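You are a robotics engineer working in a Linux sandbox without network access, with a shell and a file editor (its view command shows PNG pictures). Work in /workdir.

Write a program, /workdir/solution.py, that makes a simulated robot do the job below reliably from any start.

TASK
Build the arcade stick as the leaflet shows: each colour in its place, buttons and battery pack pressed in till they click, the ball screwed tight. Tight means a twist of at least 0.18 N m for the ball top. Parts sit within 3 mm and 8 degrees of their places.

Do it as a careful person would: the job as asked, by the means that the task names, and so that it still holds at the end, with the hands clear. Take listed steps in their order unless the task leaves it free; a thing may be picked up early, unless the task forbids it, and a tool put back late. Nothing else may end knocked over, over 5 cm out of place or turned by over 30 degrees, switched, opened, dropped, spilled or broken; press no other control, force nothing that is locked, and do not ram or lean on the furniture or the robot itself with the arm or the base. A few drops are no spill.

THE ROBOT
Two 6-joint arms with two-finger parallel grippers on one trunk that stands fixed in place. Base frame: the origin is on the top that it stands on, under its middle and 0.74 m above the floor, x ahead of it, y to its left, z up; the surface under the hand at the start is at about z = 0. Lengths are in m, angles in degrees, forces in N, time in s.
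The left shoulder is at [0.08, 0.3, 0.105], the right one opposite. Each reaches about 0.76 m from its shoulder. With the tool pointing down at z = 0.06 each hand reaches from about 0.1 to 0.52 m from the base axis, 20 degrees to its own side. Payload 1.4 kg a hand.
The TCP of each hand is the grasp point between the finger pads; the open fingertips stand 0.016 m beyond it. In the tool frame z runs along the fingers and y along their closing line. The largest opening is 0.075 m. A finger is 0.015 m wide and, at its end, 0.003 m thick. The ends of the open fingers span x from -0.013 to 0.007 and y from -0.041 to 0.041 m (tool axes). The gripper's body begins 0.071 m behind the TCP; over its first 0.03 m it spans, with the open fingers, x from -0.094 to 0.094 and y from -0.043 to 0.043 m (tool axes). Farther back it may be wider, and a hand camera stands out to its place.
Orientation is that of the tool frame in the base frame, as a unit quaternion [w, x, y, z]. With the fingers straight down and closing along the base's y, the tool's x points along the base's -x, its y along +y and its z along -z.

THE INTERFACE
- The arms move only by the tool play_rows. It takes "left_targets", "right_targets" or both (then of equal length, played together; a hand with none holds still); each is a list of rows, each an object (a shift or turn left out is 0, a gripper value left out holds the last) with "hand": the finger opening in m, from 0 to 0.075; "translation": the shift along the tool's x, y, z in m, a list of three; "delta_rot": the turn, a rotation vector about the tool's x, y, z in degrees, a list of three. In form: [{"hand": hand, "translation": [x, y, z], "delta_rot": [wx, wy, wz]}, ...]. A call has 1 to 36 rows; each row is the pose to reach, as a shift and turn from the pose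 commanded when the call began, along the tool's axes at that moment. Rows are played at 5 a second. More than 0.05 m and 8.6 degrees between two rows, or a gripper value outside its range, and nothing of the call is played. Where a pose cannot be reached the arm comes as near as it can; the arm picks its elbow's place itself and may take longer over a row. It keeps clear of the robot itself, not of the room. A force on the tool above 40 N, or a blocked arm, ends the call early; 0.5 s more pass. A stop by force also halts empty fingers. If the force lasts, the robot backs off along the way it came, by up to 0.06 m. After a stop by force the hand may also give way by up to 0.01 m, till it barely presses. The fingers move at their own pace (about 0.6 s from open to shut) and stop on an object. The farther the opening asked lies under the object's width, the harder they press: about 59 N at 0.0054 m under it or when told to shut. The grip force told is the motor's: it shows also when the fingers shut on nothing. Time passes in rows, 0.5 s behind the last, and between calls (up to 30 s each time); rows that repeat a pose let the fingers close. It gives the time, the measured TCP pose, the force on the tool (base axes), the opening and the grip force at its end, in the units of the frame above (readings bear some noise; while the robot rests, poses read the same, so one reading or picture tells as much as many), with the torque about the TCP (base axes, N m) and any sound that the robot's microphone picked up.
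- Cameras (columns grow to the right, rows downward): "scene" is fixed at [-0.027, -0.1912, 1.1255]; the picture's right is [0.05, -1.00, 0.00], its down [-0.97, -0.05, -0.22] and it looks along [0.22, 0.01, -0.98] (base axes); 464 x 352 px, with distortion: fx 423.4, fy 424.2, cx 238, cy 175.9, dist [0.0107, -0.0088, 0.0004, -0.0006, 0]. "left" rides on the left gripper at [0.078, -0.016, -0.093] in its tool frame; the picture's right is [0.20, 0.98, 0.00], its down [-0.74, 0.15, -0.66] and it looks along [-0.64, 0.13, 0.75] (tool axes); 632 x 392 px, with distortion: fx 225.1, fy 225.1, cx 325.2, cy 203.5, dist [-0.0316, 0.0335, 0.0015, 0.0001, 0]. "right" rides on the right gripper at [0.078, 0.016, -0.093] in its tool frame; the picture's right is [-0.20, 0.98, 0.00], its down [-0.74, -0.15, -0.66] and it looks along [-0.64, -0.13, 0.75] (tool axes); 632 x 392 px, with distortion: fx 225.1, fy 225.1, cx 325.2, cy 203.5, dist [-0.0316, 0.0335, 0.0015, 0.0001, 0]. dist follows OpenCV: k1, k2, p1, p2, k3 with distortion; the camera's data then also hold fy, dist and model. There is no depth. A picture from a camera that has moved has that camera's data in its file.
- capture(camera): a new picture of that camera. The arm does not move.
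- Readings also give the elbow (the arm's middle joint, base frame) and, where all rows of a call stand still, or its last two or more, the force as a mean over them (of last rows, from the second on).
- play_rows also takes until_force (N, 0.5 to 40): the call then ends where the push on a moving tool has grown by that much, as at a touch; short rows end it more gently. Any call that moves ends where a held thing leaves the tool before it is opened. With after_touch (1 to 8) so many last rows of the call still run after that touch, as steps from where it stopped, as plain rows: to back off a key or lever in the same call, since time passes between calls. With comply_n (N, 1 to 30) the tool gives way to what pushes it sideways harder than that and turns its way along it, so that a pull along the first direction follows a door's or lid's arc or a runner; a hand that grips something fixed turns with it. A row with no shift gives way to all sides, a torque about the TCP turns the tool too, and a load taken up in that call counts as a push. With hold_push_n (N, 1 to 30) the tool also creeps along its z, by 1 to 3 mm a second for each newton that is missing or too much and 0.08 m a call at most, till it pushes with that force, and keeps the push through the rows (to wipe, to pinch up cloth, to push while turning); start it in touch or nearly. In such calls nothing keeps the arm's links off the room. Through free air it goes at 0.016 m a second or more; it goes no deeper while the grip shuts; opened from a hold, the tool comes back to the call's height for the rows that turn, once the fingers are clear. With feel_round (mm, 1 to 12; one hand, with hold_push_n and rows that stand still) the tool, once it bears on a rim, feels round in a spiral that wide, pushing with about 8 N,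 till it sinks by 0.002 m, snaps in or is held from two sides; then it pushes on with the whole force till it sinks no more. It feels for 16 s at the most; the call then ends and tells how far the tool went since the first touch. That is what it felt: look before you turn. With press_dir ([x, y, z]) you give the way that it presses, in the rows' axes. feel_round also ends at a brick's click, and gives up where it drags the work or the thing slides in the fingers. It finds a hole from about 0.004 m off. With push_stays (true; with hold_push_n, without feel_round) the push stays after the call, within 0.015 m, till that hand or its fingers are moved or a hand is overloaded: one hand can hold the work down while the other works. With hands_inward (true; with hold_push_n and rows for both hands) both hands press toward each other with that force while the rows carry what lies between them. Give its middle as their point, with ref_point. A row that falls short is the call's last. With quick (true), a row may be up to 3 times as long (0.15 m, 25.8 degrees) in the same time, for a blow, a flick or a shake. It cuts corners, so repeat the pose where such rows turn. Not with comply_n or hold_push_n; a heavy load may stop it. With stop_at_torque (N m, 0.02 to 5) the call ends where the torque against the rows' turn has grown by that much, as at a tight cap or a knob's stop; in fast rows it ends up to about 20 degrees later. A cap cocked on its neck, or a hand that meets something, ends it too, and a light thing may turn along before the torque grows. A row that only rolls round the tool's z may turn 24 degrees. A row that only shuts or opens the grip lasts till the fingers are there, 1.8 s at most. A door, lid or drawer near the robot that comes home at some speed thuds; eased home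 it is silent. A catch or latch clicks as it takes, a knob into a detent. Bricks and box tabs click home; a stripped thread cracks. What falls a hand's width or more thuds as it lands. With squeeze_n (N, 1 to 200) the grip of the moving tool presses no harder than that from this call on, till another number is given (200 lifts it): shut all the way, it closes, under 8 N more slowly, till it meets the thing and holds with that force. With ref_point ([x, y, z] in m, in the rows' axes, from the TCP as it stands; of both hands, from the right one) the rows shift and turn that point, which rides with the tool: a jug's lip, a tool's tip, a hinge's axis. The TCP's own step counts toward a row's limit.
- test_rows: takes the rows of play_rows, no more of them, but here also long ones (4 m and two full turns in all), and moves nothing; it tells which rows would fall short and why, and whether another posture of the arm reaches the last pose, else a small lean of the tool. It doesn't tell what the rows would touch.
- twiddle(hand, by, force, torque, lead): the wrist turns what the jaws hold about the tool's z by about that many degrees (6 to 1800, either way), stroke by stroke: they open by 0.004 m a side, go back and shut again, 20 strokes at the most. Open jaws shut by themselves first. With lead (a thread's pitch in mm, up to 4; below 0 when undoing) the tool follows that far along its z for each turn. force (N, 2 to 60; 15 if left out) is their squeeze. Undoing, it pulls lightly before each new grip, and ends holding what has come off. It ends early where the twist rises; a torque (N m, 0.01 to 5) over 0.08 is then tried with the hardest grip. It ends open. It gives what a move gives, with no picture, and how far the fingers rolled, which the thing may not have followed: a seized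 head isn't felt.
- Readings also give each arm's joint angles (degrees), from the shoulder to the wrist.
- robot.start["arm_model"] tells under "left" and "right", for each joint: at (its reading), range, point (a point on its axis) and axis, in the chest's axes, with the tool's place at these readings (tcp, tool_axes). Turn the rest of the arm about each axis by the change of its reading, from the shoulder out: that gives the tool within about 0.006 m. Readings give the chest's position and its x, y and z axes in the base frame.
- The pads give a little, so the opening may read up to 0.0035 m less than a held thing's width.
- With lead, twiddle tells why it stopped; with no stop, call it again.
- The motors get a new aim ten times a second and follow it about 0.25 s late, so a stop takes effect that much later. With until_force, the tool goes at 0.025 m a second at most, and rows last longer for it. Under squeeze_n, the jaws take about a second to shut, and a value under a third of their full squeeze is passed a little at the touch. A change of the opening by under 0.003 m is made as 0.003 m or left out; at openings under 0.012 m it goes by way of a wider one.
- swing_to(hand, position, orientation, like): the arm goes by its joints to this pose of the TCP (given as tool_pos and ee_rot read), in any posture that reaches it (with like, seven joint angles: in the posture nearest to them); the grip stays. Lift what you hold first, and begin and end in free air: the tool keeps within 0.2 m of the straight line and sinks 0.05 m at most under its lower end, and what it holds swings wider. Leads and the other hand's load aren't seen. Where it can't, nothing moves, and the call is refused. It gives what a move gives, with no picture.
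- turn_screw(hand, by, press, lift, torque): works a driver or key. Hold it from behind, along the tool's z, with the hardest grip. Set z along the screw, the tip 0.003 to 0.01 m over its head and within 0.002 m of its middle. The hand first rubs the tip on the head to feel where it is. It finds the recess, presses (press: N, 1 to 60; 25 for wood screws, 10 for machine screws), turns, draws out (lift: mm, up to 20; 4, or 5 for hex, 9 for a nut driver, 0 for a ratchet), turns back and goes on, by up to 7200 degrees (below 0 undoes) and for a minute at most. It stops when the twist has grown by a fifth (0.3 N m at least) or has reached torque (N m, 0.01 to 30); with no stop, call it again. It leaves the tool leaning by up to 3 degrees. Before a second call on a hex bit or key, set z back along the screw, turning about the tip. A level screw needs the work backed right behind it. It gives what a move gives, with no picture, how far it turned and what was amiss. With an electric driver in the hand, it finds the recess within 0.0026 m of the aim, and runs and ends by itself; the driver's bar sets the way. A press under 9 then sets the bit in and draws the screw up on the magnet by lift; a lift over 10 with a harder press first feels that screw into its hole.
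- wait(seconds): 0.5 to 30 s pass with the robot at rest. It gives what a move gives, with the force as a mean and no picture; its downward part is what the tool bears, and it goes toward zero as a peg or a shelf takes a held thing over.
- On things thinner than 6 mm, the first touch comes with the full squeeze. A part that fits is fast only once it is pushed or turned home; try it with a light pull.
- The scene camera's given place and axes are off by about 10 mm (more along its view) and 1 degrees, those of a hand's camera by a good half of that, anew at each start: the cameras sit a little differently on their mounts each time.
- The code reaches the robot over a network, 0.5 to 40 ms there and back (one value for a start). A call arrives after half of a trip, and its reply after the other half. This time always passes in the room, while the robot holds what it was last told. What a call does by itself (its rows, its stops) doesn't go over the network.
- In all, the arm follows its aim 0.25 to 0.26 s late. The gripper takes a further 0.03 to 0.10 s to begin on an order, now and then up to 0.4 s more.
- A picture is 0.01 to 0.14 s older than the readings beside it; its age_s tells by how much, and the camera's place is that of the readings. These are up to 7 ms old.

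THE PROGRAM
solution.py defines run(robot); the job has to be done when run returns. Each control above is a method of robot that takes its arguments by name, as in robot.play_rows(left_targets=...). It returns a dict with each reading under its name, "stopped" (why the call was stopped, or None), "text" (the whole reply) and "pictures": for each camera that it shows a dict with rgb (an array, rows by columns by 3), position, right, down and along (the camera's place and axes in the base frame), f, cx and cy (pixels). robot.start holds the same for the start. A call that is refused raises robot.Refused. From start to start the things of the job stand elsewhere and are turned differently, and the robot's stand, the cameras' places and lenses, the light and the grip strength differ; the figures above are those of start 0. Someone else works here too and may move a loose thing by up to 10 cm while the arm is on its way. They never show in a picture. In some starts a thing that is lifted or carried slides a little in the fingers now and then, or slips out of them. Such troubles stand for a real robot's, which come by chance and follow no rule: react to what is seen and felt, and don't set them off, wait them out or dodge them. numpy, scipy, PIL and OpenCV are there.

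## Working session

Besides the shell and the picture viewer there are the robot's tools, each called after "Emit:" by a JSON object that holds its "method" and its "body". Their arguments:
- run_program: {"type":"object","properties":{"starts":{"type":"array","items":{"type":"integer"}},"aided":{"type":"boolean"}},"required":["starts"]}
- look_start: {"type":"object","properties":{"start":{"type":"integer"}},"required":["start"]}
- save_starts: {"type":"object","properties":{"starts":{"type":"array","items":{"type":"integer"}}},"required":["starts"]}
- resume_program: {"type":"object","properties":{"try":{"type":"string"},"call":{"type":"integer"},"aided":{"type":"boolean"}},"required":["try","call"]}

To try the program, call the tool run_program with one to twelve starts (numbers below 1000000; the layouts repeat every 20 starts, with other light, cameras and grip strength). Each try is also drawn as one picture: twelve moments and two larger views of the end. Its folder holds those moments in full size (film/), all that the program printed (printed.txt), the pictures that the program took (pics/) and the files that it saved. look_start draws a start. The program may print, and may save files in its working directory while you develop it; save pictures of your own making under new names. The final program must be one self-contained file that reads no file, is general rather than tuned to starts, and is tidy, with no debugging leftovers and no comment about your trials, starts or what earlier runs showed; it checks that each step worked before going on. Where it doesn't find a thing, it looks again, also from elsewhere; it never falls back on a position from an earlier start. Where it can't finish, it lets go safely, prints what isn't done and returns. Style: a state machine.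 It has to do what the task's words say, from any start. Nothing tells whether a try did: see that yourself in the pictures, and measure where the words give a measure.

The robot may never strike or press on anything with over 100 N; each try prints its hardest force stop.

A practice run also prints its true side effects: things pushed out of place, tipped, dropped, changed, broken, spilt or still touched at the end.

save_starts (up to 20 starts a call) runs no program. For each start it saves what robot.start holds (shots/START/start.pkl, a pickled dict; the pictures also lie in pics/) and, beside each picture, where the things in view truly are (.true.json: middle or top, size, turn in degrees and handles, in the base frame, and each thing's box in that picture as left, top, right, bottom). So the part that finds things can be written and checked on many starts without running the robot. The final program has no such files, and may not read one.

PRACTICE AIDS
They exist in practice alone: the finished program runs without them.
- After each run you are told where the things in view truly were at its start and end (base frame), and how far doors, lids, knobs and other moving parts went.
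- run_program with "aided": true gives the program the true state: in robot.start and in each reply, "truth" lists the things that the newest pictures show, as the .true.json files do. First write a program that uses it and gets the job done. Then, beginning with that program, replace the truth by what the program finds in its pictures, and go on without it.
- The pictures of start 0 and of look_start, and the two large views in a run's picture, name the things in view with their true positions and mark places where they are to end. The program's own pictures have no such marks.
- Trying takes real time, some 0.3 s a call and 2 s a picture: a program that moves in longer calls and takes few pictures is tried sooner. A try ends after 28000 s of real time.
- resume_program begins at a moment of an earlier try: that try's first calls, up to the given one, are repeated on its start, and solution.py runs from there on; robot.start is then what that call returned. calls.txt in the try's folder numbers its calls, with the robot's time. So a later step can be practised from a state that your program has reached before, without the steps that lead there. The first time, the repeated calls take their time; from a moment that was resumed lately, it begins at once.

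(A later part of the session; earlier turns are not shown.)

Emit:
{"method": "run_program", "body": {"starts": [40,41,42,43,44,45,46,47,48,49,51,53], "aided": true}}

```text
start 40: the program ran to its end; ended at 1003 s after 635 calls; force stops 0; side effects: none; picture: runs/015_start40/film.png
truly, at the start (base frame, m): arcade stick case middle [0.211, -0.311, 0.044], turned -89.0 degrees; dust cover middle [0.346, -0.24, 0.004], turned -60.0 degrees; lever sleeve middle [0.386, -0.121, 0.011], turned -85.0 degrees; red arcade button middle [0.266, -0.523, 0.014], turned -98.0 degrees; yellow arcade button middle [0.173, -0.068, 0.014], turned -67.0 degrees; green arcade button middle [0.268, -0.648, 0.014], turned -116.0 degrees; blue arcade button middle [0.171, -0.125, 0.014], turned -88.0 degrees; orange arcade button middle [0.135, -0.615, 0.014], turned -91.0 degrees; white arcade button middle [0.245, -0.069, 0.014], turned -91.0 degrees; purple arcade button middle [0.257, -0.121, 0.014], turned -98.0 degrees; pink arcade button middle [0.074, -0.482, 0.014], turned -112.0 degrees; small black button middle [0.269, -0.589, 0.014], turned -85.0 degrees; small black button middle [0.319, -0.572, 0.014], turned -72.0 degrees; battery pack middle [0.373, -0.557, 0.016], turned -94.0 degrees; ball top middle [0.385, -0.044, 0.016], turned -97.0 degrees; leaflet middle [0.541, -0.339, 0.133], turned -95.0 degrees
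truly, at the end (base frame, m): arcade stick case middle [0.211, -0.312, 0.044], turned -89.0 degrees; dust cover middle [0.188, -0.216, 0.05], turned -80.0 degrees; lever sleeve middle [0.188, -0.217, 0.065], turned -145.0 degrees; red arcade button middle [0.215, -0.3, 0.046], turned 14.0 degrees; yellow arcade button middle [0.226, -0.343, 0.046], turned 86.0 degrees; green arcade button middle [0.227, -0.387, 0.046], turned -123.0 degrees; blue arcade button middle [0.221, -0.431, 0.046], turned 113.0 degrees; orange arcade button middle [0.169, -0.3, 0.046], turned -160.0 degrees; white arcade button middle [0.18, -0.344, 0.046], turned 100.0 degrees; purple arcade button middle [0.181, -0.388, 0.046], turned 55.0 degrees; pink arcade button middle [0.175, -0.432, 0.046], turned -161.0 degrees; small black button middle [0.275, -0.373, 0.046], turned -44.0 degrees; small black button middle [0.276, -0.419, 0.046], turned 38.0 degrees; battery pack middle [0.266, -0.236, 0.042], turned -89.0 degrees; ball top middle [0.188, -0.217, 0.091], turned -167.0 degrees; leaflet middle [0.541, -0.339, 0.133], turned -95.0 degrees
The arcade stick is built.
END calls 635 pics 104 real 1070 sim 1003.4

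start 41: the program ran to its end; ended at 1036 s after 643 calls; force stops 0; side effects: none; picture: runs/015_start41/film.png
truly, at the start (base frame, m): arcade stick case middle [0.255, -0.221, 0.044], turned -89.0 degrees; dust cover middle [0.26, 0.029, 0.004], turned -91.0 degrees; lever sleeve middle [0.368, 0.018, 0.011], turned -115.0 degrees; red arcade button middle [0.261, -0.442, 0.014], turned -93.0 degrees; yellow arcade button middle [0.143, 0.051, 0.014], turned -89.0 degrees; green arcade button middle [0.261, -0.524, 0.014], turned -93.0 degrees; blue arcade button middle [0.094, -0.144, 0.014], turned -104.0 degrees; orange arcade button middle [0.069, -0.456, 0.014], turned -69.0 degrees; white arcade button middle [0.202, 0.057, 0.014], turned -69.0 degrees; purple arcade button middle [0.381, -0.128, 0.014], turned -89.0 degrees; pink arcade button middle [0.167, -0.457, 0.014], turned -93.0 degrees; small black button middle [0.379, -0.418, 0.014], turned -95.0 degrees; small black button middle [0.381, -0.495, 0.014], turned -55.0 degrees; battery pack middle [0.473, -0.441, 0.016], turned -59.0 degrees; ball top middle [0.395, -0.063, 0.016], turned -73.0 degrees; folded white t-shirt middle [0.294, 0.22, 0.031], turned -89.0 degrees
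truly, at the end (base frame, m): arcade stick case middle [0.255, -0.221, 0.044], turned -89.0 degrees; dust cover middle [0.232, -0.126, 0.05], turned -65.0 degrees; lever sleeve middle [0.232, -0.127, 0.065], turned 126.0 degrees; red arcade button middle [0.259, -0.209, 0.046], turned -22.0 degrees; yellow arcade button middle [0.27, -0.253, 0.046], turned -168.0 degrees; green arcade button middle [0.27, -0.297, 0.046], turned -21.0 degrees; blue arcade button middle [0.265, -0.341, 0.046], turned 117.0 degrees; orange arcade button middle [0.213, -0.21, 0.046], turned 33.0 degrees; white arcade button middle [0.224, -0.254, 0.046], turned 72.0 degrees; purple arcade button middle [0.224, -0.298, 0.046], turned -89.0 degrees; small black button middle [0.32, -0.328, 0.046], turned -6.0 degrees; small black button middle [0.319, -0.282, 0.046], turned 14.0 degrees; battery pack middle [0.31, -0.146, 0.042], turned 91.0 degrees; ball top middle [0.232, -0.127, 0.091], turned -163.0 degrees; leaflet middle [0.563, -0.133, 0.133], turned -91.0 degrees
The arcade stick is built.
END calls 643 pics 104 real 1102 sim 1035.9

start 42: the program ran to its end; ended at 1481 s after 3472 calls; force stops 0; side effects: none; picture: runs/015_start42/film.png
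truly, at the start (base frame, m): arcade stick case middle [0.282, -0.144, 0.044], turned -94.0 degrees; dust cover middle [0.34, 0.085, 0.004], turned -63.0 degrees; lever sleeve middle [0.31, 0.139, 0.011], turned -61.0 degrees; red arcade button middle [0.249, -0.337, 0.014], turned -99.0 degrees; yellow arcade button middle [0.153, 0.148, 0.014], turned -60.0 degrees; green arcade button middle [0.256, -0.414, 0.014], turned -107.0 degrees; blue arcade button middle [0.099, 0.008, 0.014], turned -97.0 degrees; orange arcade button middle [0.111, -0.417, 0.014], turned -110.0 degrees; white arcade button middle [0.238, 0.136, 0.014], turned -126.0 degrees; purple arcade button middle [0.254, 0.059, 0.014], turned -92.0 degrees; small black button middle [0.393, -0.345, 0.014], turned -69.0 degrees; small black button middle [0.313, -0.451, 0.014], turned -83.0 degrees; battery pack middle [0.384, -0.421, 0.016], turned -83.0 degrees; ball top middle [0.425, 0.126, 0.016], turned -100.0 degrees; folded white t-shirt middle [0.294, 0.32, 0.031], turned -89.0 degrees; folded yellow t-shirt middle [0.286, 0.312, 0.01], turned -91.0 degrees
truly, at the end (base frame, m): arcade stick case middle [0.224, -0.129, 0.044], turned -92.0 degrees; dust cover middle [0.205, -0.034, 0.05], turned -44.0 degrees; lever sleeve middle [0.205, -0.033, 0.065], turned 175.0 degrees; red arcade button middle [0.229, -0.117, 0.046], turned 18.0 degrees; yellow arcade button middle [0.237, -0.162, 0.046], turned -64.0 degrees; green arcade button middle [0.236, -0.206, 0.046], turned -22.0 degrees; blue arcade button middle [0.228, -0.249, 0.046], turned 77.0 degrees; orange arcade button middle [0.183, -0.116, 0.046], turned -114.0 degrees; white arcade button middle [0.191, -0.16, 0.046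], turned 121.0 degrees; purple arcade button middle [0.189, -0.204, 0.047], turned -45.0 degrees; pink arcade button middle [0.128, -0.361, 0.014], turned -95.0 degrees; small black button middle [0.283, -0.239, 0.046], turned 126.0 degrees; small black button middle [0.285, -0.193, 0.046], turned -67.0 degrees; battery pack middle [0.283, -0.056, 0.042], turned 88.0 degrees; ball top middle [0.285, 0.118, 0.016], turned -144.0 degrees; folded white t-shirt middle [0.294, 0.32, 0.031], turned -89.0 degrees
Not done: pink button, ball top
END calls 3472 pics 149 real 1793 sim 1480.7

start 43: the program ran to its end; ended at 472 s after 574 calls; force stops 0; side effects: as orange is still touched; picture: runs/015_start43/film.png
truly, at the start (base frame, m): arcade stick case middle [0.258, -0.023, 0.044], turned -85.0 degrees; dust cover middle [0.321, 0.182, 0.004], turned -110.0 degrees; lever sleeve middle [0.404, 0.112, 0.011], turned -113.0 degrees; red arcade button middle [0.371, -0.252, 0.014], turned -89.0 degrees; yellow arcade button middle [0.124, 0.21, 0.014], turned -115.0 degrees; green arcade button middle [0.25, -0.266, 0.014], turned -74.0 degrees; blue arcade button middle [0.076, 0.077, 0.014], turned -71.0 degrees; orange arcade button middle [0.141, -0.298, 0.014], turned -71.0 degrees; white arcade button middle [0.217, 0.247, 0.014], turned -110.0 degrees; purple arcade button middle [0.239, 0.181, 0.014], turned -122.0 degrees; pink arcade button middle [0.094, -0.152, 0.014], turned -96.0 degrees; small black button middle [0.307, -0.25, 0.014], turned -68.0 degrees; small black button middle [0.324, -0.332, 0.014], turned -55.0 degrees; battery pack middle [0.466, -0.236, 0.016], turned -75.0 degrees; ball top middle [0.392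, 0.252, 0.016], turned -99.0 degrees; folded white t-shirt middle [0.294, 0.42, 0.031], turned -89.0 degrees
truly, at the end (base frame, m): arcade stick case middle [0.258, -0.023, 0.044], turned -85.0 degrees; dust cover middle [0.321, 0.182, 0.004], turned -110.0 degrees; lever sleeve middle [0.404, 0.112, 0.011], turned -113.0 degrees; red arcade button middle [0.261, -0.011, 0.046], turned -44.0 degrees; yellow arcade button middle [0.275, -0.054, 0.046], turned 150.0 degrees; green arcade button middle [0.279, -0.098, 0.046], turned 11.0 degrees; blue arcade button middle [0.277, -0.142, 0.046], turned 23.0 degrees; orange arcade button middle [0.142, -0.301, 0.058], turned -70.0 degrees; white arcade button middle [0.217, 0.247, 0.014], turned -110.0 degrees; purple arcade button middle [0.239, 0.181, 0.014], turned -122.0 degrees; pink arcade button middle [0.094, -0.152, 0.014], turned -96.0 degrees; small black button middle [0.307, -0.25, 0.014], turned -68.0 degrees; small black button middle [0.324, -0.332, 0.014], turned -55.0 degrees; battery pack middle [0.466, -0.236, 0.016], turned -75.0 degrees; ball top middle [0.392, 0.252, 0.016], turned -99.0 degrees
Not done: orange button, white button, purple button, pink button, battery pack, select button, start button, dust cover, sleeve, ball top
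END calls 561 pics 46 real 580 sim 385.3

start 44: the program ran to its end; ended at 1008 s after 613 calls; force stops 0; side effects: none; picture: runs/015_start44/film.png
truly, at the start (base frame, m): arcade stick case middle [0.228, -0.334, 0.044], turned -91.0 degrees; dust cover middle [0.361, -0.23, 0.004], turned -88.0 degrees; lever sleeve middle [0.219, -0.066, 0.011], turned -106.0 degrees; red arcade button middle [0.266, -0.53, 0.014], turned -72.0 degrees; yellow arcade button middle [0.067, -0.091, 0.014], turned -58.0 degrees; green arcade button middle [0.249, -0.602, 0.014], turned -89.0 degrees; blue arcade button middle [0.138, -0.109, 0.014], turned -105.0 degrees; orange arcade button middle [0.111, -0.586, 0.014], turned -97.0 degrees; white arcade button middle [0.203, -0.111, 0.014], turned -80.0 degrees; purple arcade button middle [0.266, -0.118, 0.014], turned -103.0 degrees; pink arcade button middle [0.185, -0.559, 0.014], turned -105.0 degrees; small black button middle [0.387, -0.547, 0.014], turned -84.0 degrees; small black button middle [0.365, -0.629, 0.014], turned -61.0 degrees; battery pack middle [0.372, -0.458, 0.016], turned -84.0 degrees; ball top middle [0.398, -0.071, 0.016], turned -96.0 degrees; folded white t-shirt middle [0.294, 0.12, 0.031], turned -89.0 degrees
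truly, at the end (base frame, m): arcade stick case middle [0.228, -0.334, 0.044], turned -91.0 degrees; dust cover middle [0.207, -0.239, 0.05], turned -58.0 degrees; lever sleeve middle [0.208, -0.239, 0.065], turned -149.0 degrees; red arcade button middle [0.232, -0.322, 0.046], turned 7.0 degrees; yellow arcade button middle [0.241, -0.367, 0.046], turned -149.0 degrees; green arcade button middle [0.241, -0.411, 0.046], turned 150.0 degrees; blue arcade button middle [0.234, -0.454, 0.046], turned 175.0 degrees; orange arcade button middle [0.186, -0.322, 0.046], turned -60.0 degrees; white arcade button middle [0.195, -0.366, 0.046], turned 158.0 degrees; purple arcade button middle [0.195, -0.41, 0.046], turned -54.0 degrees; pink arcade button middle [0.188, -0.454, 0.046], turned 165.0 degrees; small black button middle [0.289, -0.444, 0.046], turned 92.0 degrees; small black button middle [0.29, -0.398, 0.046], turned -73.0 degrees; battery pack middle [0.286, -0.26, 0.042], turned -91.0 degrees; ball top middle [0.208, -0.239, 0.091], turned 111.0 degrees; leaflet middle [0.523, -0.392, 0.133], turned -88.0 degrees
The arcade stick is built.
END calls 613 pics 106 real 1071 sim 1007.8

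start 45: the program ran to its end; ended at 1377 s after 782 calls; force stops 0; side effects: none; picture: runs/015_start45/film.png
truly, at the start (base frame, m): arcade stick case middle [0.232, -0.313, 0.044], turned -87.0 degrees; dust cover middle [0.378, -0.207, 0.004], turned -115.0 degrees; lever sleeve middle [0.393, -0.093, 0.011], turned -87.0 degrees; red arcade button middle [0.265, -0.51, 0.014], turned -96.0 degrees; yellow arcade button middle [0.104, -0.039, 0.014], turned -86.0 degrees; green arcade button middle [0.268, -0.625, 0.014], turned -93.0 degrees; blue arcade button middle [0.167, -0.113, 0.014], turned -98.0 degrees; orange arcade button middle [0.183, -0.635, 0.014], turned -58.0 degrees; white arcade button middle [0.373, -0.039, 0.014], turned -106.0 degrees; purple arcade button middle [0.262, -0.113, 0.014], turned -76.0 degrees; pink arcade button middle [0.079, -0.473, 0.014], turned -55.0 degrees; small black button middle [0.397, -0.464, 0.014], turned -94.0 degrees; small black button middle [0.381, -0.627, 0.014], turned -62.0 degrees; battery pack middle [0.377, -0.538, 0.016], turned -73.0 degrees; ball top middle [0.396, -0.141, 0.016], turned -56.0 degrees; leaflet middle [0.573, -0.278, 0.133], turned -96.0 degrees
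truly, at the end (base frame, m): arcade stick case middle [0.232, -0.313, 0.044], turned -87.0 degrees; dust cover middle [0.205, -0.219, 0.05], turned 178.0 degrees; lever sleeve middle [0.205, -0.22, 0.065], turned -146.0 degrees; red arcade button middle [0.236, -0.301, 0.046], turned -13.0 degrees; yellow arcade button middle [0.248, -0.344, 0.046], turned -30.0 degrees; green arcade button middle [0.251, -0.388, 0.047], turned 150.0 degrees; blue arcade button middle [0.247, -0.433, 0.046], turned -125.0 degrees; orange arcade button middle [0.19, -0.304, 0.046], turned -127.0 degrees; white arcade button middle [0.202, -0.347, 0.046], turned 118.0 degrees; purple arcade button middle [0.205, -0.391, 0.046], turned 117.0 degrees; pink arcade button middle [0.201, -0.435, 0.046], turned -102.0 degrees; small black button middle [0.299, -0.371, 0.046], turned 20.0 degrees; small black button middle [0.301, -0.417, 0.046], turned -8.0 degrees; battery pack middle [0.284, -0.235, 0.042], turned -87.0 degrees; ball top middle [0.205, -0.22, 0.091], turned -123.0 degrees; leaflet middle [0.573, -0.278, 0.133], turned -96.0 degrees
Not done: green button
END calls 782 pics 149 real 1366 sim 1377.2

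start 46: the program ran to its end; ended at 1010 s after 633 calls; force stops 0; side effects: none; picture: runs/015_start46/film.png
truly, at the start (base frame, m): arcade stick case middle [0.252, -0.027, 0.044], turned -97.0 degrees; dust cover middle [0.369, 0.179, 0.004], turned -92.0 degrees; lever sleeve middle [0.315, 0.178, 0.011], turned -107.0 degrees; red arcade button middle [0.245, -0.245, 0.014], turned -70.0 degrees; yellow arcade button middle [0.098, 0.127, 0.014], turned -71.0 degrees; green arcade button middle [0.255, -0.329, 0.014], turned -72.0 degrees; blue arcade button middle [0.193, 0.208, 0.014], turned -69.0 degrees; orange arcade button middle [0.188, -0.299, 0.014], turned -81.0 degrees; white arcade button middle [0.274, 0.231, 0.014], turned -88.0 degrees; purple arcade button middle [0.262, 0.181, 0.014], turned -92.0 degrees; pink arcade button middle [0.099, -0.162, 0.014], turned -90.0 degrees; small black button middle [0.391, -0.199, 0.014], turned -81.0 degrees; small black button middle [0.444, -0.276, 0.014], turned -80.0 degrees; battery pack middle [0.376, -0.272, 0.016], turned -86.0 degrees; ball top middle [0.383, 0.254, 0.016], turned -99.0 degrees; folded white t-shirt middle [0.294, 0.42, 0.031], turned -89.0 degrees
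truly, at the end (base frame, m): arcade stick case middle [0.252, -0.026, 0.044], turned -97.0 degrees; dust cover middle [0.242, 0.07, 0.05], turned -80.0 degrees; lever sleeve middle [0.241, 0.071, 0.065], turned -154.0 degrees; red arcade button middle [0.257, -0.015, 0.046], turned -17.0 degrees; yellow arcade button middle [0.262, -0.06, 0.046], turned 3.0 degrees; green arcade button middle [0.256, -0.103, 0.046], turned 34.0 degrees; blue arcade button middle [0.245, -0.146, 0.046], turned -86.0 degrees; orange arcade button middle [0.211, -0.009, 0.046], turned -18.0 degrees; white arcade button middle [0.216, -0.054, 0.046], turned 166.0 degrees; purple arcade button middle [0.211, -0.098, 0.046], turned 131.0 degrees; pink arcade button middle [0.2, -0.141, 0.046], turned 5.0 degrees; small black button middle [0.301, -0.141, 0.046], turned 29.0 degrees; small black button middle [0.307, -0.095, 0.046], turned -37.0 degrees; battery pack middle [0.316, 0.041, 0.042], turned -97.0 degrees; ball top middle [0.241, 0.071, 0.091], turned 140.0 degrees; folded white t-shirt middle [0.294, 0.42, 0.031], turned -89.0 degrees
The arcade stick is built.
END calls 633 pics 105 real 1084 sim 1009.8

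start 47: the program ran to its end; ended at 1117 s after 683 calls; force stops 0; side effects: none; picture: runs/015_start47/film.png
truly, at the start (base frame, m): arcade stick case middle [0.263, -0.231, 0.044], turned -79.0 degrees; dust cover middle [0.29, -0.013, 0.004], turned -100.0 degrees; lever sleeve middle [0.353, -0.037, 0.011], turned -84.0 degrees; red arcade button middle [0.269, -0.443, 0.014], turned -81.0 degrees; yellow arcade button middle [0.072, -0.078, 0.014], turned -71.0 degrees; green arcade button middle [0.247, -0.542, 0.014], turned -99.0 degrees; blue arcade button middle [0.112, -0.014, 0.014], turned -93.0 degrees; orange arcade button middle [0.129, -0.482, 0.014], turned -80.0 degrees; white arcade button middle [0.237, 0.056, 0.014], turned -115.0 degrees; purple arcade button middle [0.227, -0.019, 0.014], turned -111.0 degrees; pink arcade button middle [0.212, -0.472, 0.014], turned -78.0 degrees; small black button middle [0.347, -0.449, 0.014], turned -101.0 degrees; small black button middle [0.305, -0.518, 0.014], turned -83.0 degrees; battery pack middle [0.409, -0.454, 0.016], turned -85.0 degrees; ball top middle [0.403, 0.003, 0.016], turned -76.0 degrees; folded white t-shirt middle [0.294, 0.22, 0.031], turned -89.0 degrees
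truly, at the end (base frame, m): arcade stick case middle [0.263, -0.232, 0.044], turned -79.0 degrees; dust cover middle [0.223, -0.143, 0.05], turned -141.0 degrees; red arcade button middle [0.264, -0.219, 0.046], turned -48.0 degrees; yellow arcade button middle [0.283, -0.26, 0.046], turned 22.0 degrees; green arcade button middle [0.291, -0.303, 0.046], turned -27.0 degrees; blue arcade button middle [0.294, -0.348, 0.046], turned 89.0 degrees; orange arcade button middle [0.219, -0.228, 0.046], turned -17.0 degrees; white arcade button middle [0.238, -0.269, 0.046], turned 76.0 degrees; purple arcade button middle [0.246, -0.312, 0.046], turned 101.0 degrees; pink arcade button middle [0.249, -0.357, 0.046], turned -166.0 degrees; small black button middle [0.337, -0.28, 0.046], turned -9.0 degrees; small black button middle [0.346, -0.325, 0.046], turned -11.0 degrees; battery pack middle [0.303, -0.147, 0.042], turned -78.0 degrees; ball top middle [0.223, -0.143, 0.091], turned 172.0 degrees; leaflet middle [0.568, -0.164, 0.133], turned -93.0 degrees
The arcade stick is built.
END calls 683 pics 110 real 1210 sim 1116.5

start 48: the program ran to its end; ended at 1035 s after 681 calls; force stops 0; side effects: none; picture: runs/015_start48/film.png
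truly, at the start (base frame, m): arcade stick case middle [0.226, -0.337, 0.044], turned -93.0 degrees; dust cover middle [0.358, -0.202, 0.004], turned -97.0 degrees; lever sleeve middle [0.306, -0.112, 0.011], turned -92.0 degrees; red arcade button middle [0.251, -0.546, 0.014], turned -89.0 degrees; yellow arcade button middle [0.105, -0.098, 0.014], turned -54.0 degrees; green arcade button middle [0.252, -0.637, 0.014], turned -83.0 degrees; blue arcade button middle [0.079, -0.163, 0.014], turned -105.0 degrees; orange arcade button middle [0.068, -0.515, 0.014], turned -116.0 degrees; white arcade button middle [0.179, -0.081, 0.014], turned -100.0 degrees; purple arcade button middle [0.241, -0.08, 0.014], turned -77.0 degrees; pink arcade button middle [0.132, -0.555, 0.014], turned -84.0 degrees; small black button middle [0.373, -0.522, 0.014], turned -80.0 degrees; small black button middle [0.425, -0.509, 0.014], turned -82.0 degrees; battery pack middle [0.442, -0.579, 0.016], turned -85.0 degrees; ball top middle [0.382, -0.074, 0.016], turned -78.0 degrees; leaflet middle [0.537, -0.262, 0.133], turned -87.0 degrees
truly, at the end (base frame, m): arcade stick case middle [0.225, -0.337, 0.044], turned -92.0 degrees; dust cover middle [0.206, -0.241, 0.05], turned -88.0 degrees; red arcade button middle [0.229, -0.325, 0.046], turned -40.0 degrees; yellow arcade button middle [0.238, -0.37, 0.046], turned 158.0 degrees; green arcade button middle [0.236, -0.414, 0.046], turned 145.0 degrees; blue arcade button middle [0.228, -0.457, 0.046], turned 103.0 degrees; white arcade button middle [0.192, -0.368, 0.046], turned 69.0 degrees; purple arcade button middle [0.19, -0.412, 0.046], turned 109.0 degrees; pink arcade button middle [0.182, -0.456, 0.046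], turned -145.0 degrees; small black button middle [0.285, -0.402, 0.046], turned 142.0 degrees; small black button middle [0.284, -0.448, 0.046], turned 35.0 degrees; battery pack middle [0.284, -0.264, 0.042], turned -92.0 degrees; ball top middle [0.207, -0.241, 0.091], turned -170.0 degrees; leaflet middle [0.537, -0.262, 0.133], turned -87.0 degrees
The arcade stick is built.
END calls 681 pics 115 real 1133 sim 1034.9

start 49: the program ran to its end; ended at 1135 s after 728 calls; force stops 0; side effects: none; picture: runs/015_start49/film.png
truly, at the start (base frame, m): arcade stick case middle [0.21, -0.226, 0.044], turned -91.0 degrees; dust cover middle [0.409, -0.043, 0.004], turned -69.0 degrees; lever sleeve middle [0.352, -0.067, 0.011], turned -104.0 degrees; red arcade button middle [0.246, -0.445, 0.014], turned -68.0 degrees; yellow arcade button middle [0.174, 0.046, 0.014], turned -92.0 degrees; green arcade button middle [0.27, -0.542, 0.014], turned -93.0 degrees; blue arcade button middle [0.136, -0.012, 0.014], turned -87.0 degrees; orange arcade button middle [0.163, -0.498, 0.014], turned -101.0 degrees; white arcade button middle [0.245, 0.038, 0.014], turned -99.0 degrees; purple arcade button middle [0.214, -0.031, 0.014], turned -83.0 degrees; pink arcade button middle [0.101, -0.441, 0.014], turned -91.0 degrees; small black button middle [0.319, -0.434, 0.014], turned -88.0 degrees; small black button middle [0.354, -0.482, 0.014], turned -71.0 degrees; battery pack middle [0.371, -0.391, 0.016], turned -91.0 degrees; ball top middle [0.467, -0.002, 0.016], turned -86.0 degrees; leaflet middle [0.539, -0.301, 0.133], turned -95.0 degrees
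truly, at the end (base frame, m): arcade stick case middle [0.21, -0.226, 0.044], turned -91.0 degrees; dust cover middle [0.189, -0.131, 0.05], turned -159.0 degrees; red arcade button middle [0.214, -0.214, 0.046], turned -9.0 degrees; yellow arcade button middle [0.224, -0.258, 0.046], turned -143.0 degrees; green arcade button middle [0.223, -0.302, 0.046], turned -24.0 degrees; blue arcade button middle [0.217, -0.346, 0.046], turned -87.0 degrees; orange arcade button middle [0.168, -0.214, 0.046], turned -111.0 degrees; purple arcade button middle [0.177, -0.302, 0.046], turned 162.0 degrees; pink arcade button middle [0.171, -0.346, 0.046], turned 144.0 degrees; small black button middle [0.272, -0.289, 0.046], turned 24.0 degrees; small black button middle [0.272, -0.335, 0.046], turned 70.0 degrees; battery pack middle [0.267, -0.152, 0.042], turned 90.0 degrees; ball top middle [0.189, -0.131, 0.091], turned -138.0 degrees; leaflet middle [0.539, -0.301, 0.133], turned -95.0 degrees
The arcade stick is built.
END calls 728 pics 116 real 1192 sim 1135.2

start 51: the program ran to its end; ended at 1426 s after 2382 calls; force stops 0; side effects: none; picture: runs/015_start51/film.png
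truly, at the start (base frame, m): arcade stick case middle [0.256, -0.024, 0.044], turned -79.0 degrees; dust cover middle [0.336, 0.194, 0.004], turned -85.0 degrees; lever sleeve middle [0.368, 0.258, 0.011], turned -101.0 degrees; red arcade button middle [0.243, -0.233, 0.014], turned -101.0 degrees; yellow arcade button middle [0.182, 0.238, 0.014], turned -111.0 degrees; green arcade button middle [0.265, -0.302, 0.014], turned -68.0 degrees; blue arcade button middle [0.204, 0.182, 0.014], turned -86.0 degrees; orange arcade button middle [0.156, -0.331, 0.014], turned -72.0 degrees; white arcade button middle [0.262, 0.263, 0.014], turned -79.0 degrees; purple arcade button middle [0.263, 0.189, 0.014], turned -85.0 degrees; pink arcade button middle [0.101, -0.126, 0.014], turned -113.0 degrees; small black button middle [0.301, -0.227, 0.014], turned -58.0 degrees; small black button middle [0.32, -0.314, 0.014], turned -92.0 degrees; battery pack middle [0.385, -0.285, 0.016], turned -73.0 degrees; ball top middle [0.417, 0.198, 0.016], turned -115.0 degrees; folded white t-shirt middle [0.294, 0.42, 0.031], turned -89.0 degrees
truly, at the end (base frame, m): arcade stick case middle [0.256, -0.024, 0.044], turned -79.0 degrees; dust cover middle [0.217, 0.065, 0.05], turned -76.0 degrees; lever sleeve middle [0.216, 0.065, 0.065], turned -111.0 degrees; red arcade button middle [0.258, -0.011, 0.046], turned -49.0 degrees; yellow arcade button middle [0.276, -0.052, 0.046], turned -81.0 degrees; green arcade button middle [0.284, -0.096, 0.046], turned 44.0 degrees; blue arcade button middle [0.287, -0.14, 0.046], turned 1.0 degrees; orange arcade button middle [0.156, -0.331, 0.014], turned -72.0 degrees; white arcade button middle [0.231, -0.061, 0.046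], turned 122.0 degrees; purple arcade button middle [0.239, -0.104, 0.046], turned -134.0 degrees; pink arcade button middle [0.242, -0.149, 0.047], turned -151.0 degrees; small black button middle [0.339, -0.118, 0.046], turned 14.0 degrees; small black button middle [0.33, -0.073, 0.046], turned -31.0 degrees; battery pack middle [0.297, 0.061, 0.042], turned 101.0 degrees; ball top middle [0.216, 0.065, 0.091], turned 150.0 degrees; folded white t-shirt middle [0.294, 0.42, 0.031], turned -89.0 degrees
Not done: orange button
END calls 2381 pics 116 real 1654 sim 1426.3

start 53: the program ran to its end; ended at 1390 s after 1047 calls; force stops 0; side effects: none; picture: runs/015_start53/film.png
truly, at the start (base frame, m): arcade stick case middle [0.298, -0.038, 0.044], turned -86.0 degrees; dust cover middle [0.312, 0.181, 0.004], turned -69.0 degrees; lever sleeve middle [0.384, 0.182, 0.011], turned -64.0 degrees; red arcade button middle [0.275, -0.234, 0.014], turned -92.0 degrees; yellow arcade button middle [0.13, 0.17, 0.014], turned -121.0 degrees; green arcade button middle [0.379, -0.319, 0.014], turned -97.0 degrees; blue arcade button middle [0.066, 0.145, 0.014], turned -78.0 degrees; orange arcade button middle [0.173, -0.325, 0.014], turned -90.0 degrees; white arcade button middle [0.212, 0.249, 0.014], turned -99.0 degrees; purple arcade button middle [0.223, 0.192, 0.014], turned -75.0 degrees; pink arcade button middle [0.167, -0.237, 0.014], turned -120.0 degrees; small black button middle [0.382, -0.231, 0.014], turned -87.0 degrees; small black button middle [0.325, -0.245, 0.014], turned -100.0 degrees; battery pack middle [0.465, -0.266, 0.016], turned -89.0 degrees; ball top middle [0.377, 0.233, 0.016], turned -69.0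 degrees; folded white t-shirt middle [0.294, 0.42, 0.031], turned -89.0 degrees
truly, at the end (base frame, m): arcade stick case middle [0.297, -0.037, 0.044], turned -86.0 degrees; dust cover middle [0.269, 0.056, 0.05], turned -95.0 degrees; lever sleeve middle [0.269, 0.056, 0.065], turned -21.0 degrees; red arcade button middle [0.301, -0.025, 0.046], turned -4.0 degrees; yellow arcade button middle [0.314, -0.068, 0.046], turned 3.0 degrees; green arcade button middle [0.317, -0.112, 0.046], turned 7.0 degrees; blue arcade button middle [0.314, -0.157, 0.046], turned 36.0 degrees; orange arcade button middle [0.255, -0.028, 0.046], turned -7.0 degrees; white arcade button middle [0.268, -0.072, 0.046], turned -45.0 degrees; purple arcade button middle [0.271, -0.116, 0.046], turned -61.0 degrees; pink arcade button middle [0.268, -0.16, 0.046], turned -136.0 degrees; small black button middle [0.368, -0.141, 0.046], turned 61.0 degrees; small black button middle [0.365, -0.095, 0.046], turned -47.0 degrees; battery pack middle [0.348, 0.041, 0.042], turned 94.0 degrees; ball top middle [0.269, 0.056, 0.091], turned -165.0 degrees; folded white t-shirt middle [0.294, 0.42, 0.031], turned -89.0 degrees
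The arcade stick is built.
END calls 1047 pics 117 real 1349 sim 1389.5
```

```bash
cd /workdir && ls && wc -l src/*.py && cat mk.sh && cat fails.py && cat seg.sh
```

```text
S.py
ba1.pkl
ba1.py
ba2.py
base.py
cal.pkl
case.pkl
casefits.pkl
chk.py
cs.py
cv.py
dims.py
dl.py
ds.py
e.py
e1.py
e2.py
e3.py
e4.py
ed.py
ev.py
fails.py
fr.py
heat.py
held.pkl
heldset.py
hv.py
ins.py
lay.py
mk.sh
pics
pics.py
runs
sc.py
seg.sh
shots
show.py
solution.py
src
start0
t.py
table.pkl
tset.py
tune.py
tune1.txt
tune2.txt
v
vis0.py
    44 src/dev.py
   130 src/s1.py
   165 src/s2.py
   460 src/s3.py
   244 src/s4.py
    83 src/s5.py
   188 src/s6.py
   129 src/s7.py
   445 src/s8.py
    30 src/x1.py
    16 src/x2.py
    75 src/x3.py
    16 src/x4.py
     8 src/x5.py
  2033 total
#!/bin/bash
# usage: mk.sh [extra files...]  -> S.py (library) and solution.py (with harness)
cd /workdir; cat src/s[0-9].py > S.py; [ -f src/tmp.py ] && cat src/tmp.py >> S.py
cat S.py "$@" src/dev.py > solution.py; python -c "import solution"
import sys,glob,re,itertools
run=int(sys.argv[1])
for d in sorted(glob.glob(f'runs/{run:03d}_start*'),key=lambda d:int(d.split('start')[-1])):
    if len(sys.argv)>2 and d.split('start')[-1] not in sys.argv[2:]: continue
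    part='';n='';ev=[]
    for l in open(d+'/out.txt'):
        m=re.match(r'([A-Z_]+) (.*?) ?(\d+)$',l)
        if m:
            n=m[3]
            if m[1]=='THINK': part=m[2].split()[0]
        if l.startswith('!!'): ev.append((part,l[10:].strip()[:48],n))
        elif l.startswith('Trace'): ev.append((part,'TRACEBACK',n))
        elif 'heard' in l and not re.search(r'heard: (snap|click)$',l.strip()): ev.append((part,re.search(r'heard: [^/]*',l)[0].strip(),n))
    out=[]
    for k,g in itertools.groupby(ev,key=lambda e:e[:2]):
        g=list(g); out.append(f'{k[0]}:{k[1]}'+(f' x{len(g)}' if len(g)>1 else '')+f'@{g[0][2]}')
    print(d.split('start')[-1],'|',' | '.join(out))
#!/bin/bash
# seg.sh run start from to : part of out.txt between call numbers
python - "$@" <<'P'
import sys,re
run,st,a,b=sys.argv[1:5]; a=int(a); b=int(b); n=0
for l in open(f'/workdir/runs/{int(run):03d}_start{st}/out.txt'):
    m=re.match(r'([A-Z_]+) (.*?) ?(\d+)$',l)
    if m: n=int(m[3])
    if a<=n<=b: print(l.rstrip()[:int(sys.argv[5]) if len(sys.argv)>5 else 170])
P
```

```bash
cd /workdir && cat src/s1.py src/s2.py
```

```text
"""Builds the arcade stick: buttons, battery pack, dust cover, sleeve and ball top.

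Lengths are in metres, angles in degrees, poses are 4 x 4 matrices in the base frame.
"""
import collections
import functools
import itertools
from dataclasses import dataclass

import cv2
import numpy as np
from scipy import ndimage
from scipy.optimize import least_squares
from scipy.spatial import ConvexHull
from scipy.spatial.transform import Rotation

MM = 0.001


# ---------------------------------------------------------------- geometry

def shift(x=0.0, y=0.0, z=0.0):
    pose = np.eye(4)
    pose[:3, 3] = x, y, z
    return pose


def turn(axis, degrees):
    i, j = {"x": (1, 2), "y": (2, 0), "z": (0, 1)}[axis]
    pose = np.eye(4)
    pose[i, i] = pose[j, j] = np.cos(np.radians(degrees))
    pose[j, i] = np.sin(np.radians(degrees))
    pose[i, j] = -pose[j, i]
    return pose


def inv(pose):
    return np.linalg.inv(pose)


def carry(pose, points):
    return points @ pose[:3, :3].T + pose[:3, 3]


def from_step(step):
    """Pose from a shift and a rotation vector."""
    pose = shift(*step[:3])
    pose[:3, :3] = cv2.Rodrigues(np.radians(np.asarray(step[3:], float)))[0]
    return pose


def to_step(pose):
    return np.r_[pose[:3, 3], Rotation.from_matrix(pose[:3, :3]).as_rotvec(degrees=True)]


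def yaw_of(pose):
    return np.degrees(np.arctan2(pose[1, 0], pose[0, 0]))


def tilt_of(pose):
    return np.degrees(np.arccos(np.clip(pose[2, 2], -1, 1)))


def level(pose, height):
    """A pose stood upright at a height."""
    return shift(*pose[:2, 3], height) @ turn("z", yaw_of(pose))


def wrap(degrees, period=360):
    return (degrees + period / 2) % period - period / 2


def apart(a, b):
    """Level distance between two poses."""
    return np.hypot(*(a[:2, 3] - b[:2, 3]))


DOWN = turn("y", 180)
SIDES = {"left": -1, "right": 1}
UPPER_ARM, FOREARM, WRIST, ELBOW_CRANK = 0.264, 0.2523, 0.074, 13.77
FLANGE_TO_TCP = shift(0.044, 0, 0.1663)
JOINT_LOW = np.array([-148, -88, 20, -87, 2, -117])
JOINT_HIGH = np.array([173, 118, 175, 87, 178, 117])


def foot(side):
    return shift(0.06, -0.3 * side, 0.105)


def links(side, q):
    """Frames of the shoulder, the elbow, the two wrist joints and the TCP."""
    shoulder = foot(side) @ turn("z", side * q[0]) @ shift(0.02) @ turn("y", q[1])
    elbow = shoulder @ shift(z=UPPER_ARM) @ turn("y", q[2] - ELBOW_CRANK)
    wrist = elbow @ shift(z=FOREARM) @ turn("y", q[3] + ELBOW_CRANK)
    flange = wrist @ shift(z=WRIST) @ turn("x", side * (q[4] - 90)) @ turn("z", side * q[5])
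    return shoulder, elbow, wrist, flange, flange @ FLANGE_TO_TCP


def forward(side, q):
    return links(side, q)[-1]


def stance_of(side, tool):
    """A TCP pose as the flange's place, its pitch, and its lean and roll in the wrist."""
    flange = tool @ inv(FLANGE_TO_TCP)
    x, y = flange[:2, 3] - foot(side)[:2, 3]
    m = turn("z", -np.degrees(np.arctan2(y, x))) @ flange
    angles = np.degrees([np.arctan2(m[0, 2], m[2, 2]) % (2 * np.pi), -np.arcsin(m[1, 2]), np.arctan2(m[1, 0], m[1, 1])])
    return np.r_[flange[:3, 3], angles]


def joints_at(side, stance):
    """Joint angles for a stance; beyond its reach the elbow comes out past its range."""
    x, y, z = stance[:3] - foot(side)[:3, 3]
    pitch, lean, roll = stance[3:]
    out, up = np.hypot(x, y) - 0.02 - WRIST * np.sin(np.radians(pitch)), z - WRIST * np.cos(np.radians(pitch))
    bend = np.arccos(np.clip((out ** 2 + up ** 2 - UPPER_ARM ** 2 - FOREARM ** 2) / (2 * UPPER_ARM * FOREARM), -1, 1))
    lift = np.degrees(np.arctan2(out, up) - np.arctan2(FOREARM * np.sin(bend), UPPER_ARM + FOREARM * np.cos(bend)))
    elbow = np.degrees(bend) + ELBOW_CRANK
    return np.array([side * np.degrees(np.arctan2(y, x)), lift, elbow, pitch - lift - elbow, 90 + side * lean, side * roll])


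def inverse(side, tool):
    return joints_at(side, stance_of(side, tool))


def joint_room(q):
    """Degrees left to the nearest end of a joint's range."""
    return min((q - JOINT_LOW).min(), (JOINT_HIGH - q).min())


# ---------------------------------------------------------------- the kit and the gripper

def lathe(*profile, sides=40):
    """Corners of a convex turned body, from (radius, height) pairs in mm."""
    angle = np.linspace(0, 2 * np.pi, sides, endpoint=False)
    return np.vstack([np.c_[r * np.cos(angle), r * np.sin(angle), np.full(sides, z)] for r, z in profile]) * MM


def slab(length, width, corner, *heights):
    """Corners of a box with rounded upright edges, from sizes in mm."""
    rim = lathe((corner, 0), sides=24) @ turn("z", 7.5)[:3, :3].T
    rim[:, :2] += np.sign(rim[:, :2]) * (np.array([length, width]) / 2 - corner) * MM
    return np.vstack([rim + [0, 0, z * MM] for z in heights])


@dataclass(frozen=True, eq=False)
class Kind:
    """Shape of a part and how to hold it; its frame is at the middle of its underside."""
    pieces: tuple       # convex pieces
    width: float        # between the jaws
    waist: float        # height at which the pads bear on it
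    tips: float         # height of the fingertips on it
    sunk: float = 0.0   # depth of its underside below the panel when it is home
    creases: tuple = ()   # rings along which its surface bends or ends

    @property
    def height(self):
        return max(piece[:, 2].max() for piece in self.pieces)

    @property
    def radius(self):
        return max(np.hypot(piece[:, 0], piece[:, 1]).max() for piece in self.pieces)

    def faces(self):
        return [np.unique(ConvexHull(piece).equations.round(6), axis=0) for piece in self.pieces]

    def hides(self, points, eye):
        """Which points on its surface the part hides from an eye."""
        hidden = np.zeros(len(points), bool)
        for faces in self.faces:
            slopes = (eye - points) @ faces[:, :3].T + 1e-12
            crossings = -(points @ faces[:, :3].T + faces[:, 3] + 0.25 * MM) / slopes
            hidden |= np.where(slopes < 0, crossings, 0).max(1) < np.where(slopes > 0, crossings, np.inf).min(1)
        return hidden

    def grasp(self, tilt=0):
        """Pose of the tool in the part's frame; it closes along the part's y and tilts about it."""
        tool = shift(z=self.waist) @ turn("y", tilt) @ DOWN @ shift(x=MM)
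        return tool @ shift(z=(tip_height(tool) - self.tips) / np.cos(np.radians(tilt)))

    def turned(self, pose):
        """The poses in which the part looks the same."""
        return [pose @ turn("z", yaw) for yaw in range(0, 360, 180 if self is PACK else 10)]


def button(r):
    pieces = (lathe((r - 4.4, 0), (r - 2.6, 2.3), (r - 2.6, 15)),
              lathe((r - 1.7, 14.5), (r, 16), (r, 17), (r - 1.2, 18.8)),
              lathe((r - 4.7, 18), (r - 4.7, 26), (0.7 * (r - 4.7), 27.6), (0.3 * (r - 4.7), 28.5)))
    return Kind(pieces, 2 * r * MM, 17 * MM, 10 * MM, 14.8 * MM, (lathe((r - 4.7, 26)), lathe((r - 1.2, 18.8)), lathe((r - 4.4, 0))))


def ring(r, height, bevel, waist, tips, sunk):
    creases = [lathe(corner) for corner in ((5, 0), (5, height), (r - 0.2, 0.7), (r - 0.2, height - 0.7))]
    body = lathe((r - bevel, 0), (r, bevel), (r, height - bevel), (r - bevel, height))
    return Kind((body,), 2 * r * MM, waist * MM, tips * MM, sunk * MM, tuple(creases))


BIG_BUTTON, SMALL_BUTTON = button(17), button(14)
COVER, SLEEVE = ring(18, 8, 0.3, 5, 1, 0), ring(8.6, 22, 0.7, 12, 5, -8)
PACK = Kind((np.vstack([slab(52.5, 28.5, 4, 0), slab(54.5, 30.5, 4, 2, 20)]), np.vstack([slab(62, 36, 4, 19.5, 29.3), slab(58.5, 32.5, 4, 32)])),
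            36 * MM, 25 * MM, 16 * MM, 20 * MM, (slab(58.5, 32.5, 4, 32), slab(62, 36, 4, 29.3), slab(52.5, 28.5, 4, 0)))
BALL = Kind((lathe(*[(17.2 * np.cos(a), 13.5 + 17.2 * np.sin(a)) for a in np.radians(np.arange(-50, 90, 10))]),),
            35 * MM, 13.5 * MM, 4 * MM, -35 * MM)

# The case's frame is at the middle of its panel, x to the player's right.
PANEL_HEIGHT, PANEL_THICKNESS = 46 * MM, 3 * MM
PANEL = slab(300, 180, 14, 0)
CASE_BODY = slab(304, 184, 14, 0, -PANEL_HEIGHT / MM)
SHAFT = (-95, -22)
SHAFT_LENGTH = 42 * MM
SHAFT_BODY = lathe((4.5, 0), (4.5, SHAFT_LENGTH / MM), sides=16) + np.r_[SHAFT, 0] * MM

# The leaflet's steps: name, kind, colour and place on the panel in mm.
LEAFLET = (
    ("red button", BIG_BUTTON, "red", (-12, 4)),
    ("yellow button", BIG_BUTTON, "yellow", (32, 14)),
    ("green button", BIG_BUTTON, "green", (76, 14)),
    ("blue button", BIG_BUTTON, "blue", (120, 8)),
    ("orange button", BIG_BUTTON, "orange", (-12, -42)),
    ("white button", BIG_BUTTON, "white", (32, -32)),
    ("purple button", BIG_BUTTON, "purple", (76, -32)),
    ("pink button", BIG_BUTTON, "pink", (120, -38)),
    ("battery pack", PACK, "teal", (-75, 56)),
    ("select button", SMALL_BUTTON, "black", (62, 63)),
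    ("start button", SMALL_BUTTON, "black", (108, 63)),
    ("dust cover", COVER, "white", SHAFT),
    ("sleeve", SLEEVE, "grey", SHAFT),
    ("ball top", BALL, "red", SHAFT),
)
HOLES = {BIG_BUTTON: lathe((15, 0), sides=24), SMALL_BUTTON: lathe((12, 0), sides=20), PACK: slab(57, 31, 0.5, 0)}


class Part:
    """One of the kit's parts and where it belongs."""

    def __init__(self, name, kind, colour, place):
        self.name, self.kind, self.colour = name, kind, colour
        self.home = shift(place[0] * MM, place[1] * MM, -kind.sunk)
        self.entry = self.home @ shift(z=kind.sunk + (0 if kind in HOLES else SHAFT_LENGTH))
        self.placed = self.done = False   # in its place; and pressed or screwed home as well
        self.failures = 0
        self.shunned = []                 # poses of the tool at which something went wrong with it


# Depths below the panel or the shaft's top at which a part that is being lowered is checked; at the last it is let go.
STAGES = {BIG_BUTTON: (8,), SMALL_BUTTON: (8,), PACK: (7, 13), COVER: (7, 18, 38), SLEEVE: (7, 18, 31), BALL: (7,)}

# One finger in the tool frame, y counted from its pad.
TIP = 16 * MM
FINGER = np.array([[7, 0, 16], [7, 2.35, 16], [7.75, 6.92, -11.5], [8.36, 18.4, -40],
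                   [-5.15, -0.1, 16], [-41.3, 1.6, -25], [-5.15, 2.35, 16]]) * MM
FINGER_ROOT = np.array([[8, 0, -11.5], [8, 7, -11.5], [-29, 0, -11.5], [-29, 7, -11.5],
                        [10, -1, -58], [10, 26, -48], [10, 26, -58], [-75, 0, -62], [-75, 26, -62]]) * MM
PALM = np.array(list(itertools.product((-94, -8), (-58, 58), (-62, -130)))) * MM
CAMERA = np.array(list(itertools.product((55, 100), (-42, 42), (-78, -130)))) * MM
WRIST_MOTOR = np.array(list(itertools.product((-115, -80, -45), (-38, 0, 38), (WRIST / MM + 35,)))) * MM


def tip_height(tool):
    """Height of the lowest corner of the fingertips."""
    return carry(tool, FINGER[[0, 4]])[:, 2].min()


def with_tips_at(tool, height):
    return shift(z=height - tip_height(tool)) @ tool


@functools.lru_cache
def hand_points(opening):
    """Points on the underside of the hand, in the tool frame."""
    points = []
    for z, back, thick in ((16, -13, 3), (2, -20, 5), (-12, -32, 7), (-26, -45, 13), (-40, -60, 19), (-50, -75, 26)):
        across = np.linspace(back, 8, 2 + (8 - back) // 18)
        points += itertools.product(across, [sign * (opening / MM / 2 + y) for sign in (-1, 1) for y in (0, thick)], [z])
    points += itertools.product(np.linspace(-96, -8, 5), np.linspace(-52, 52, 5), [-62])
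    points += itertools.product(np.linspace(30, 98, 4), np.linspace(-32, 32, 3), [-71])
    return np.array(points) * MM


def fingers(opening):
    """Convex pieces of both fingers in the tool frame."""
    point = np.vstack([FINGER[[0, 1, 4, 6]], FINGER_ROOT[:4]])
    return [(piece + [0, opening / 2, 0]) * [1, sign, 1] for piece in (point, FINGER_ROOT) for sign in (-1, 1)]


def camera_mount(side):
    """Nominal pose of a hand's camera in its tool frame."""
    axes = np.array([[-0.2 * side, 0.98, 0], [-0.7395, -0.151 * side, -0.656], [-0.643, -0.1325 * side, 0.754]])
    pose = shift(0.0776, 0.016 * side, -0.0938)
    pose[:3, :3] = Rotation.from_matrix(axes.T).as_matrix()
    return pose
```

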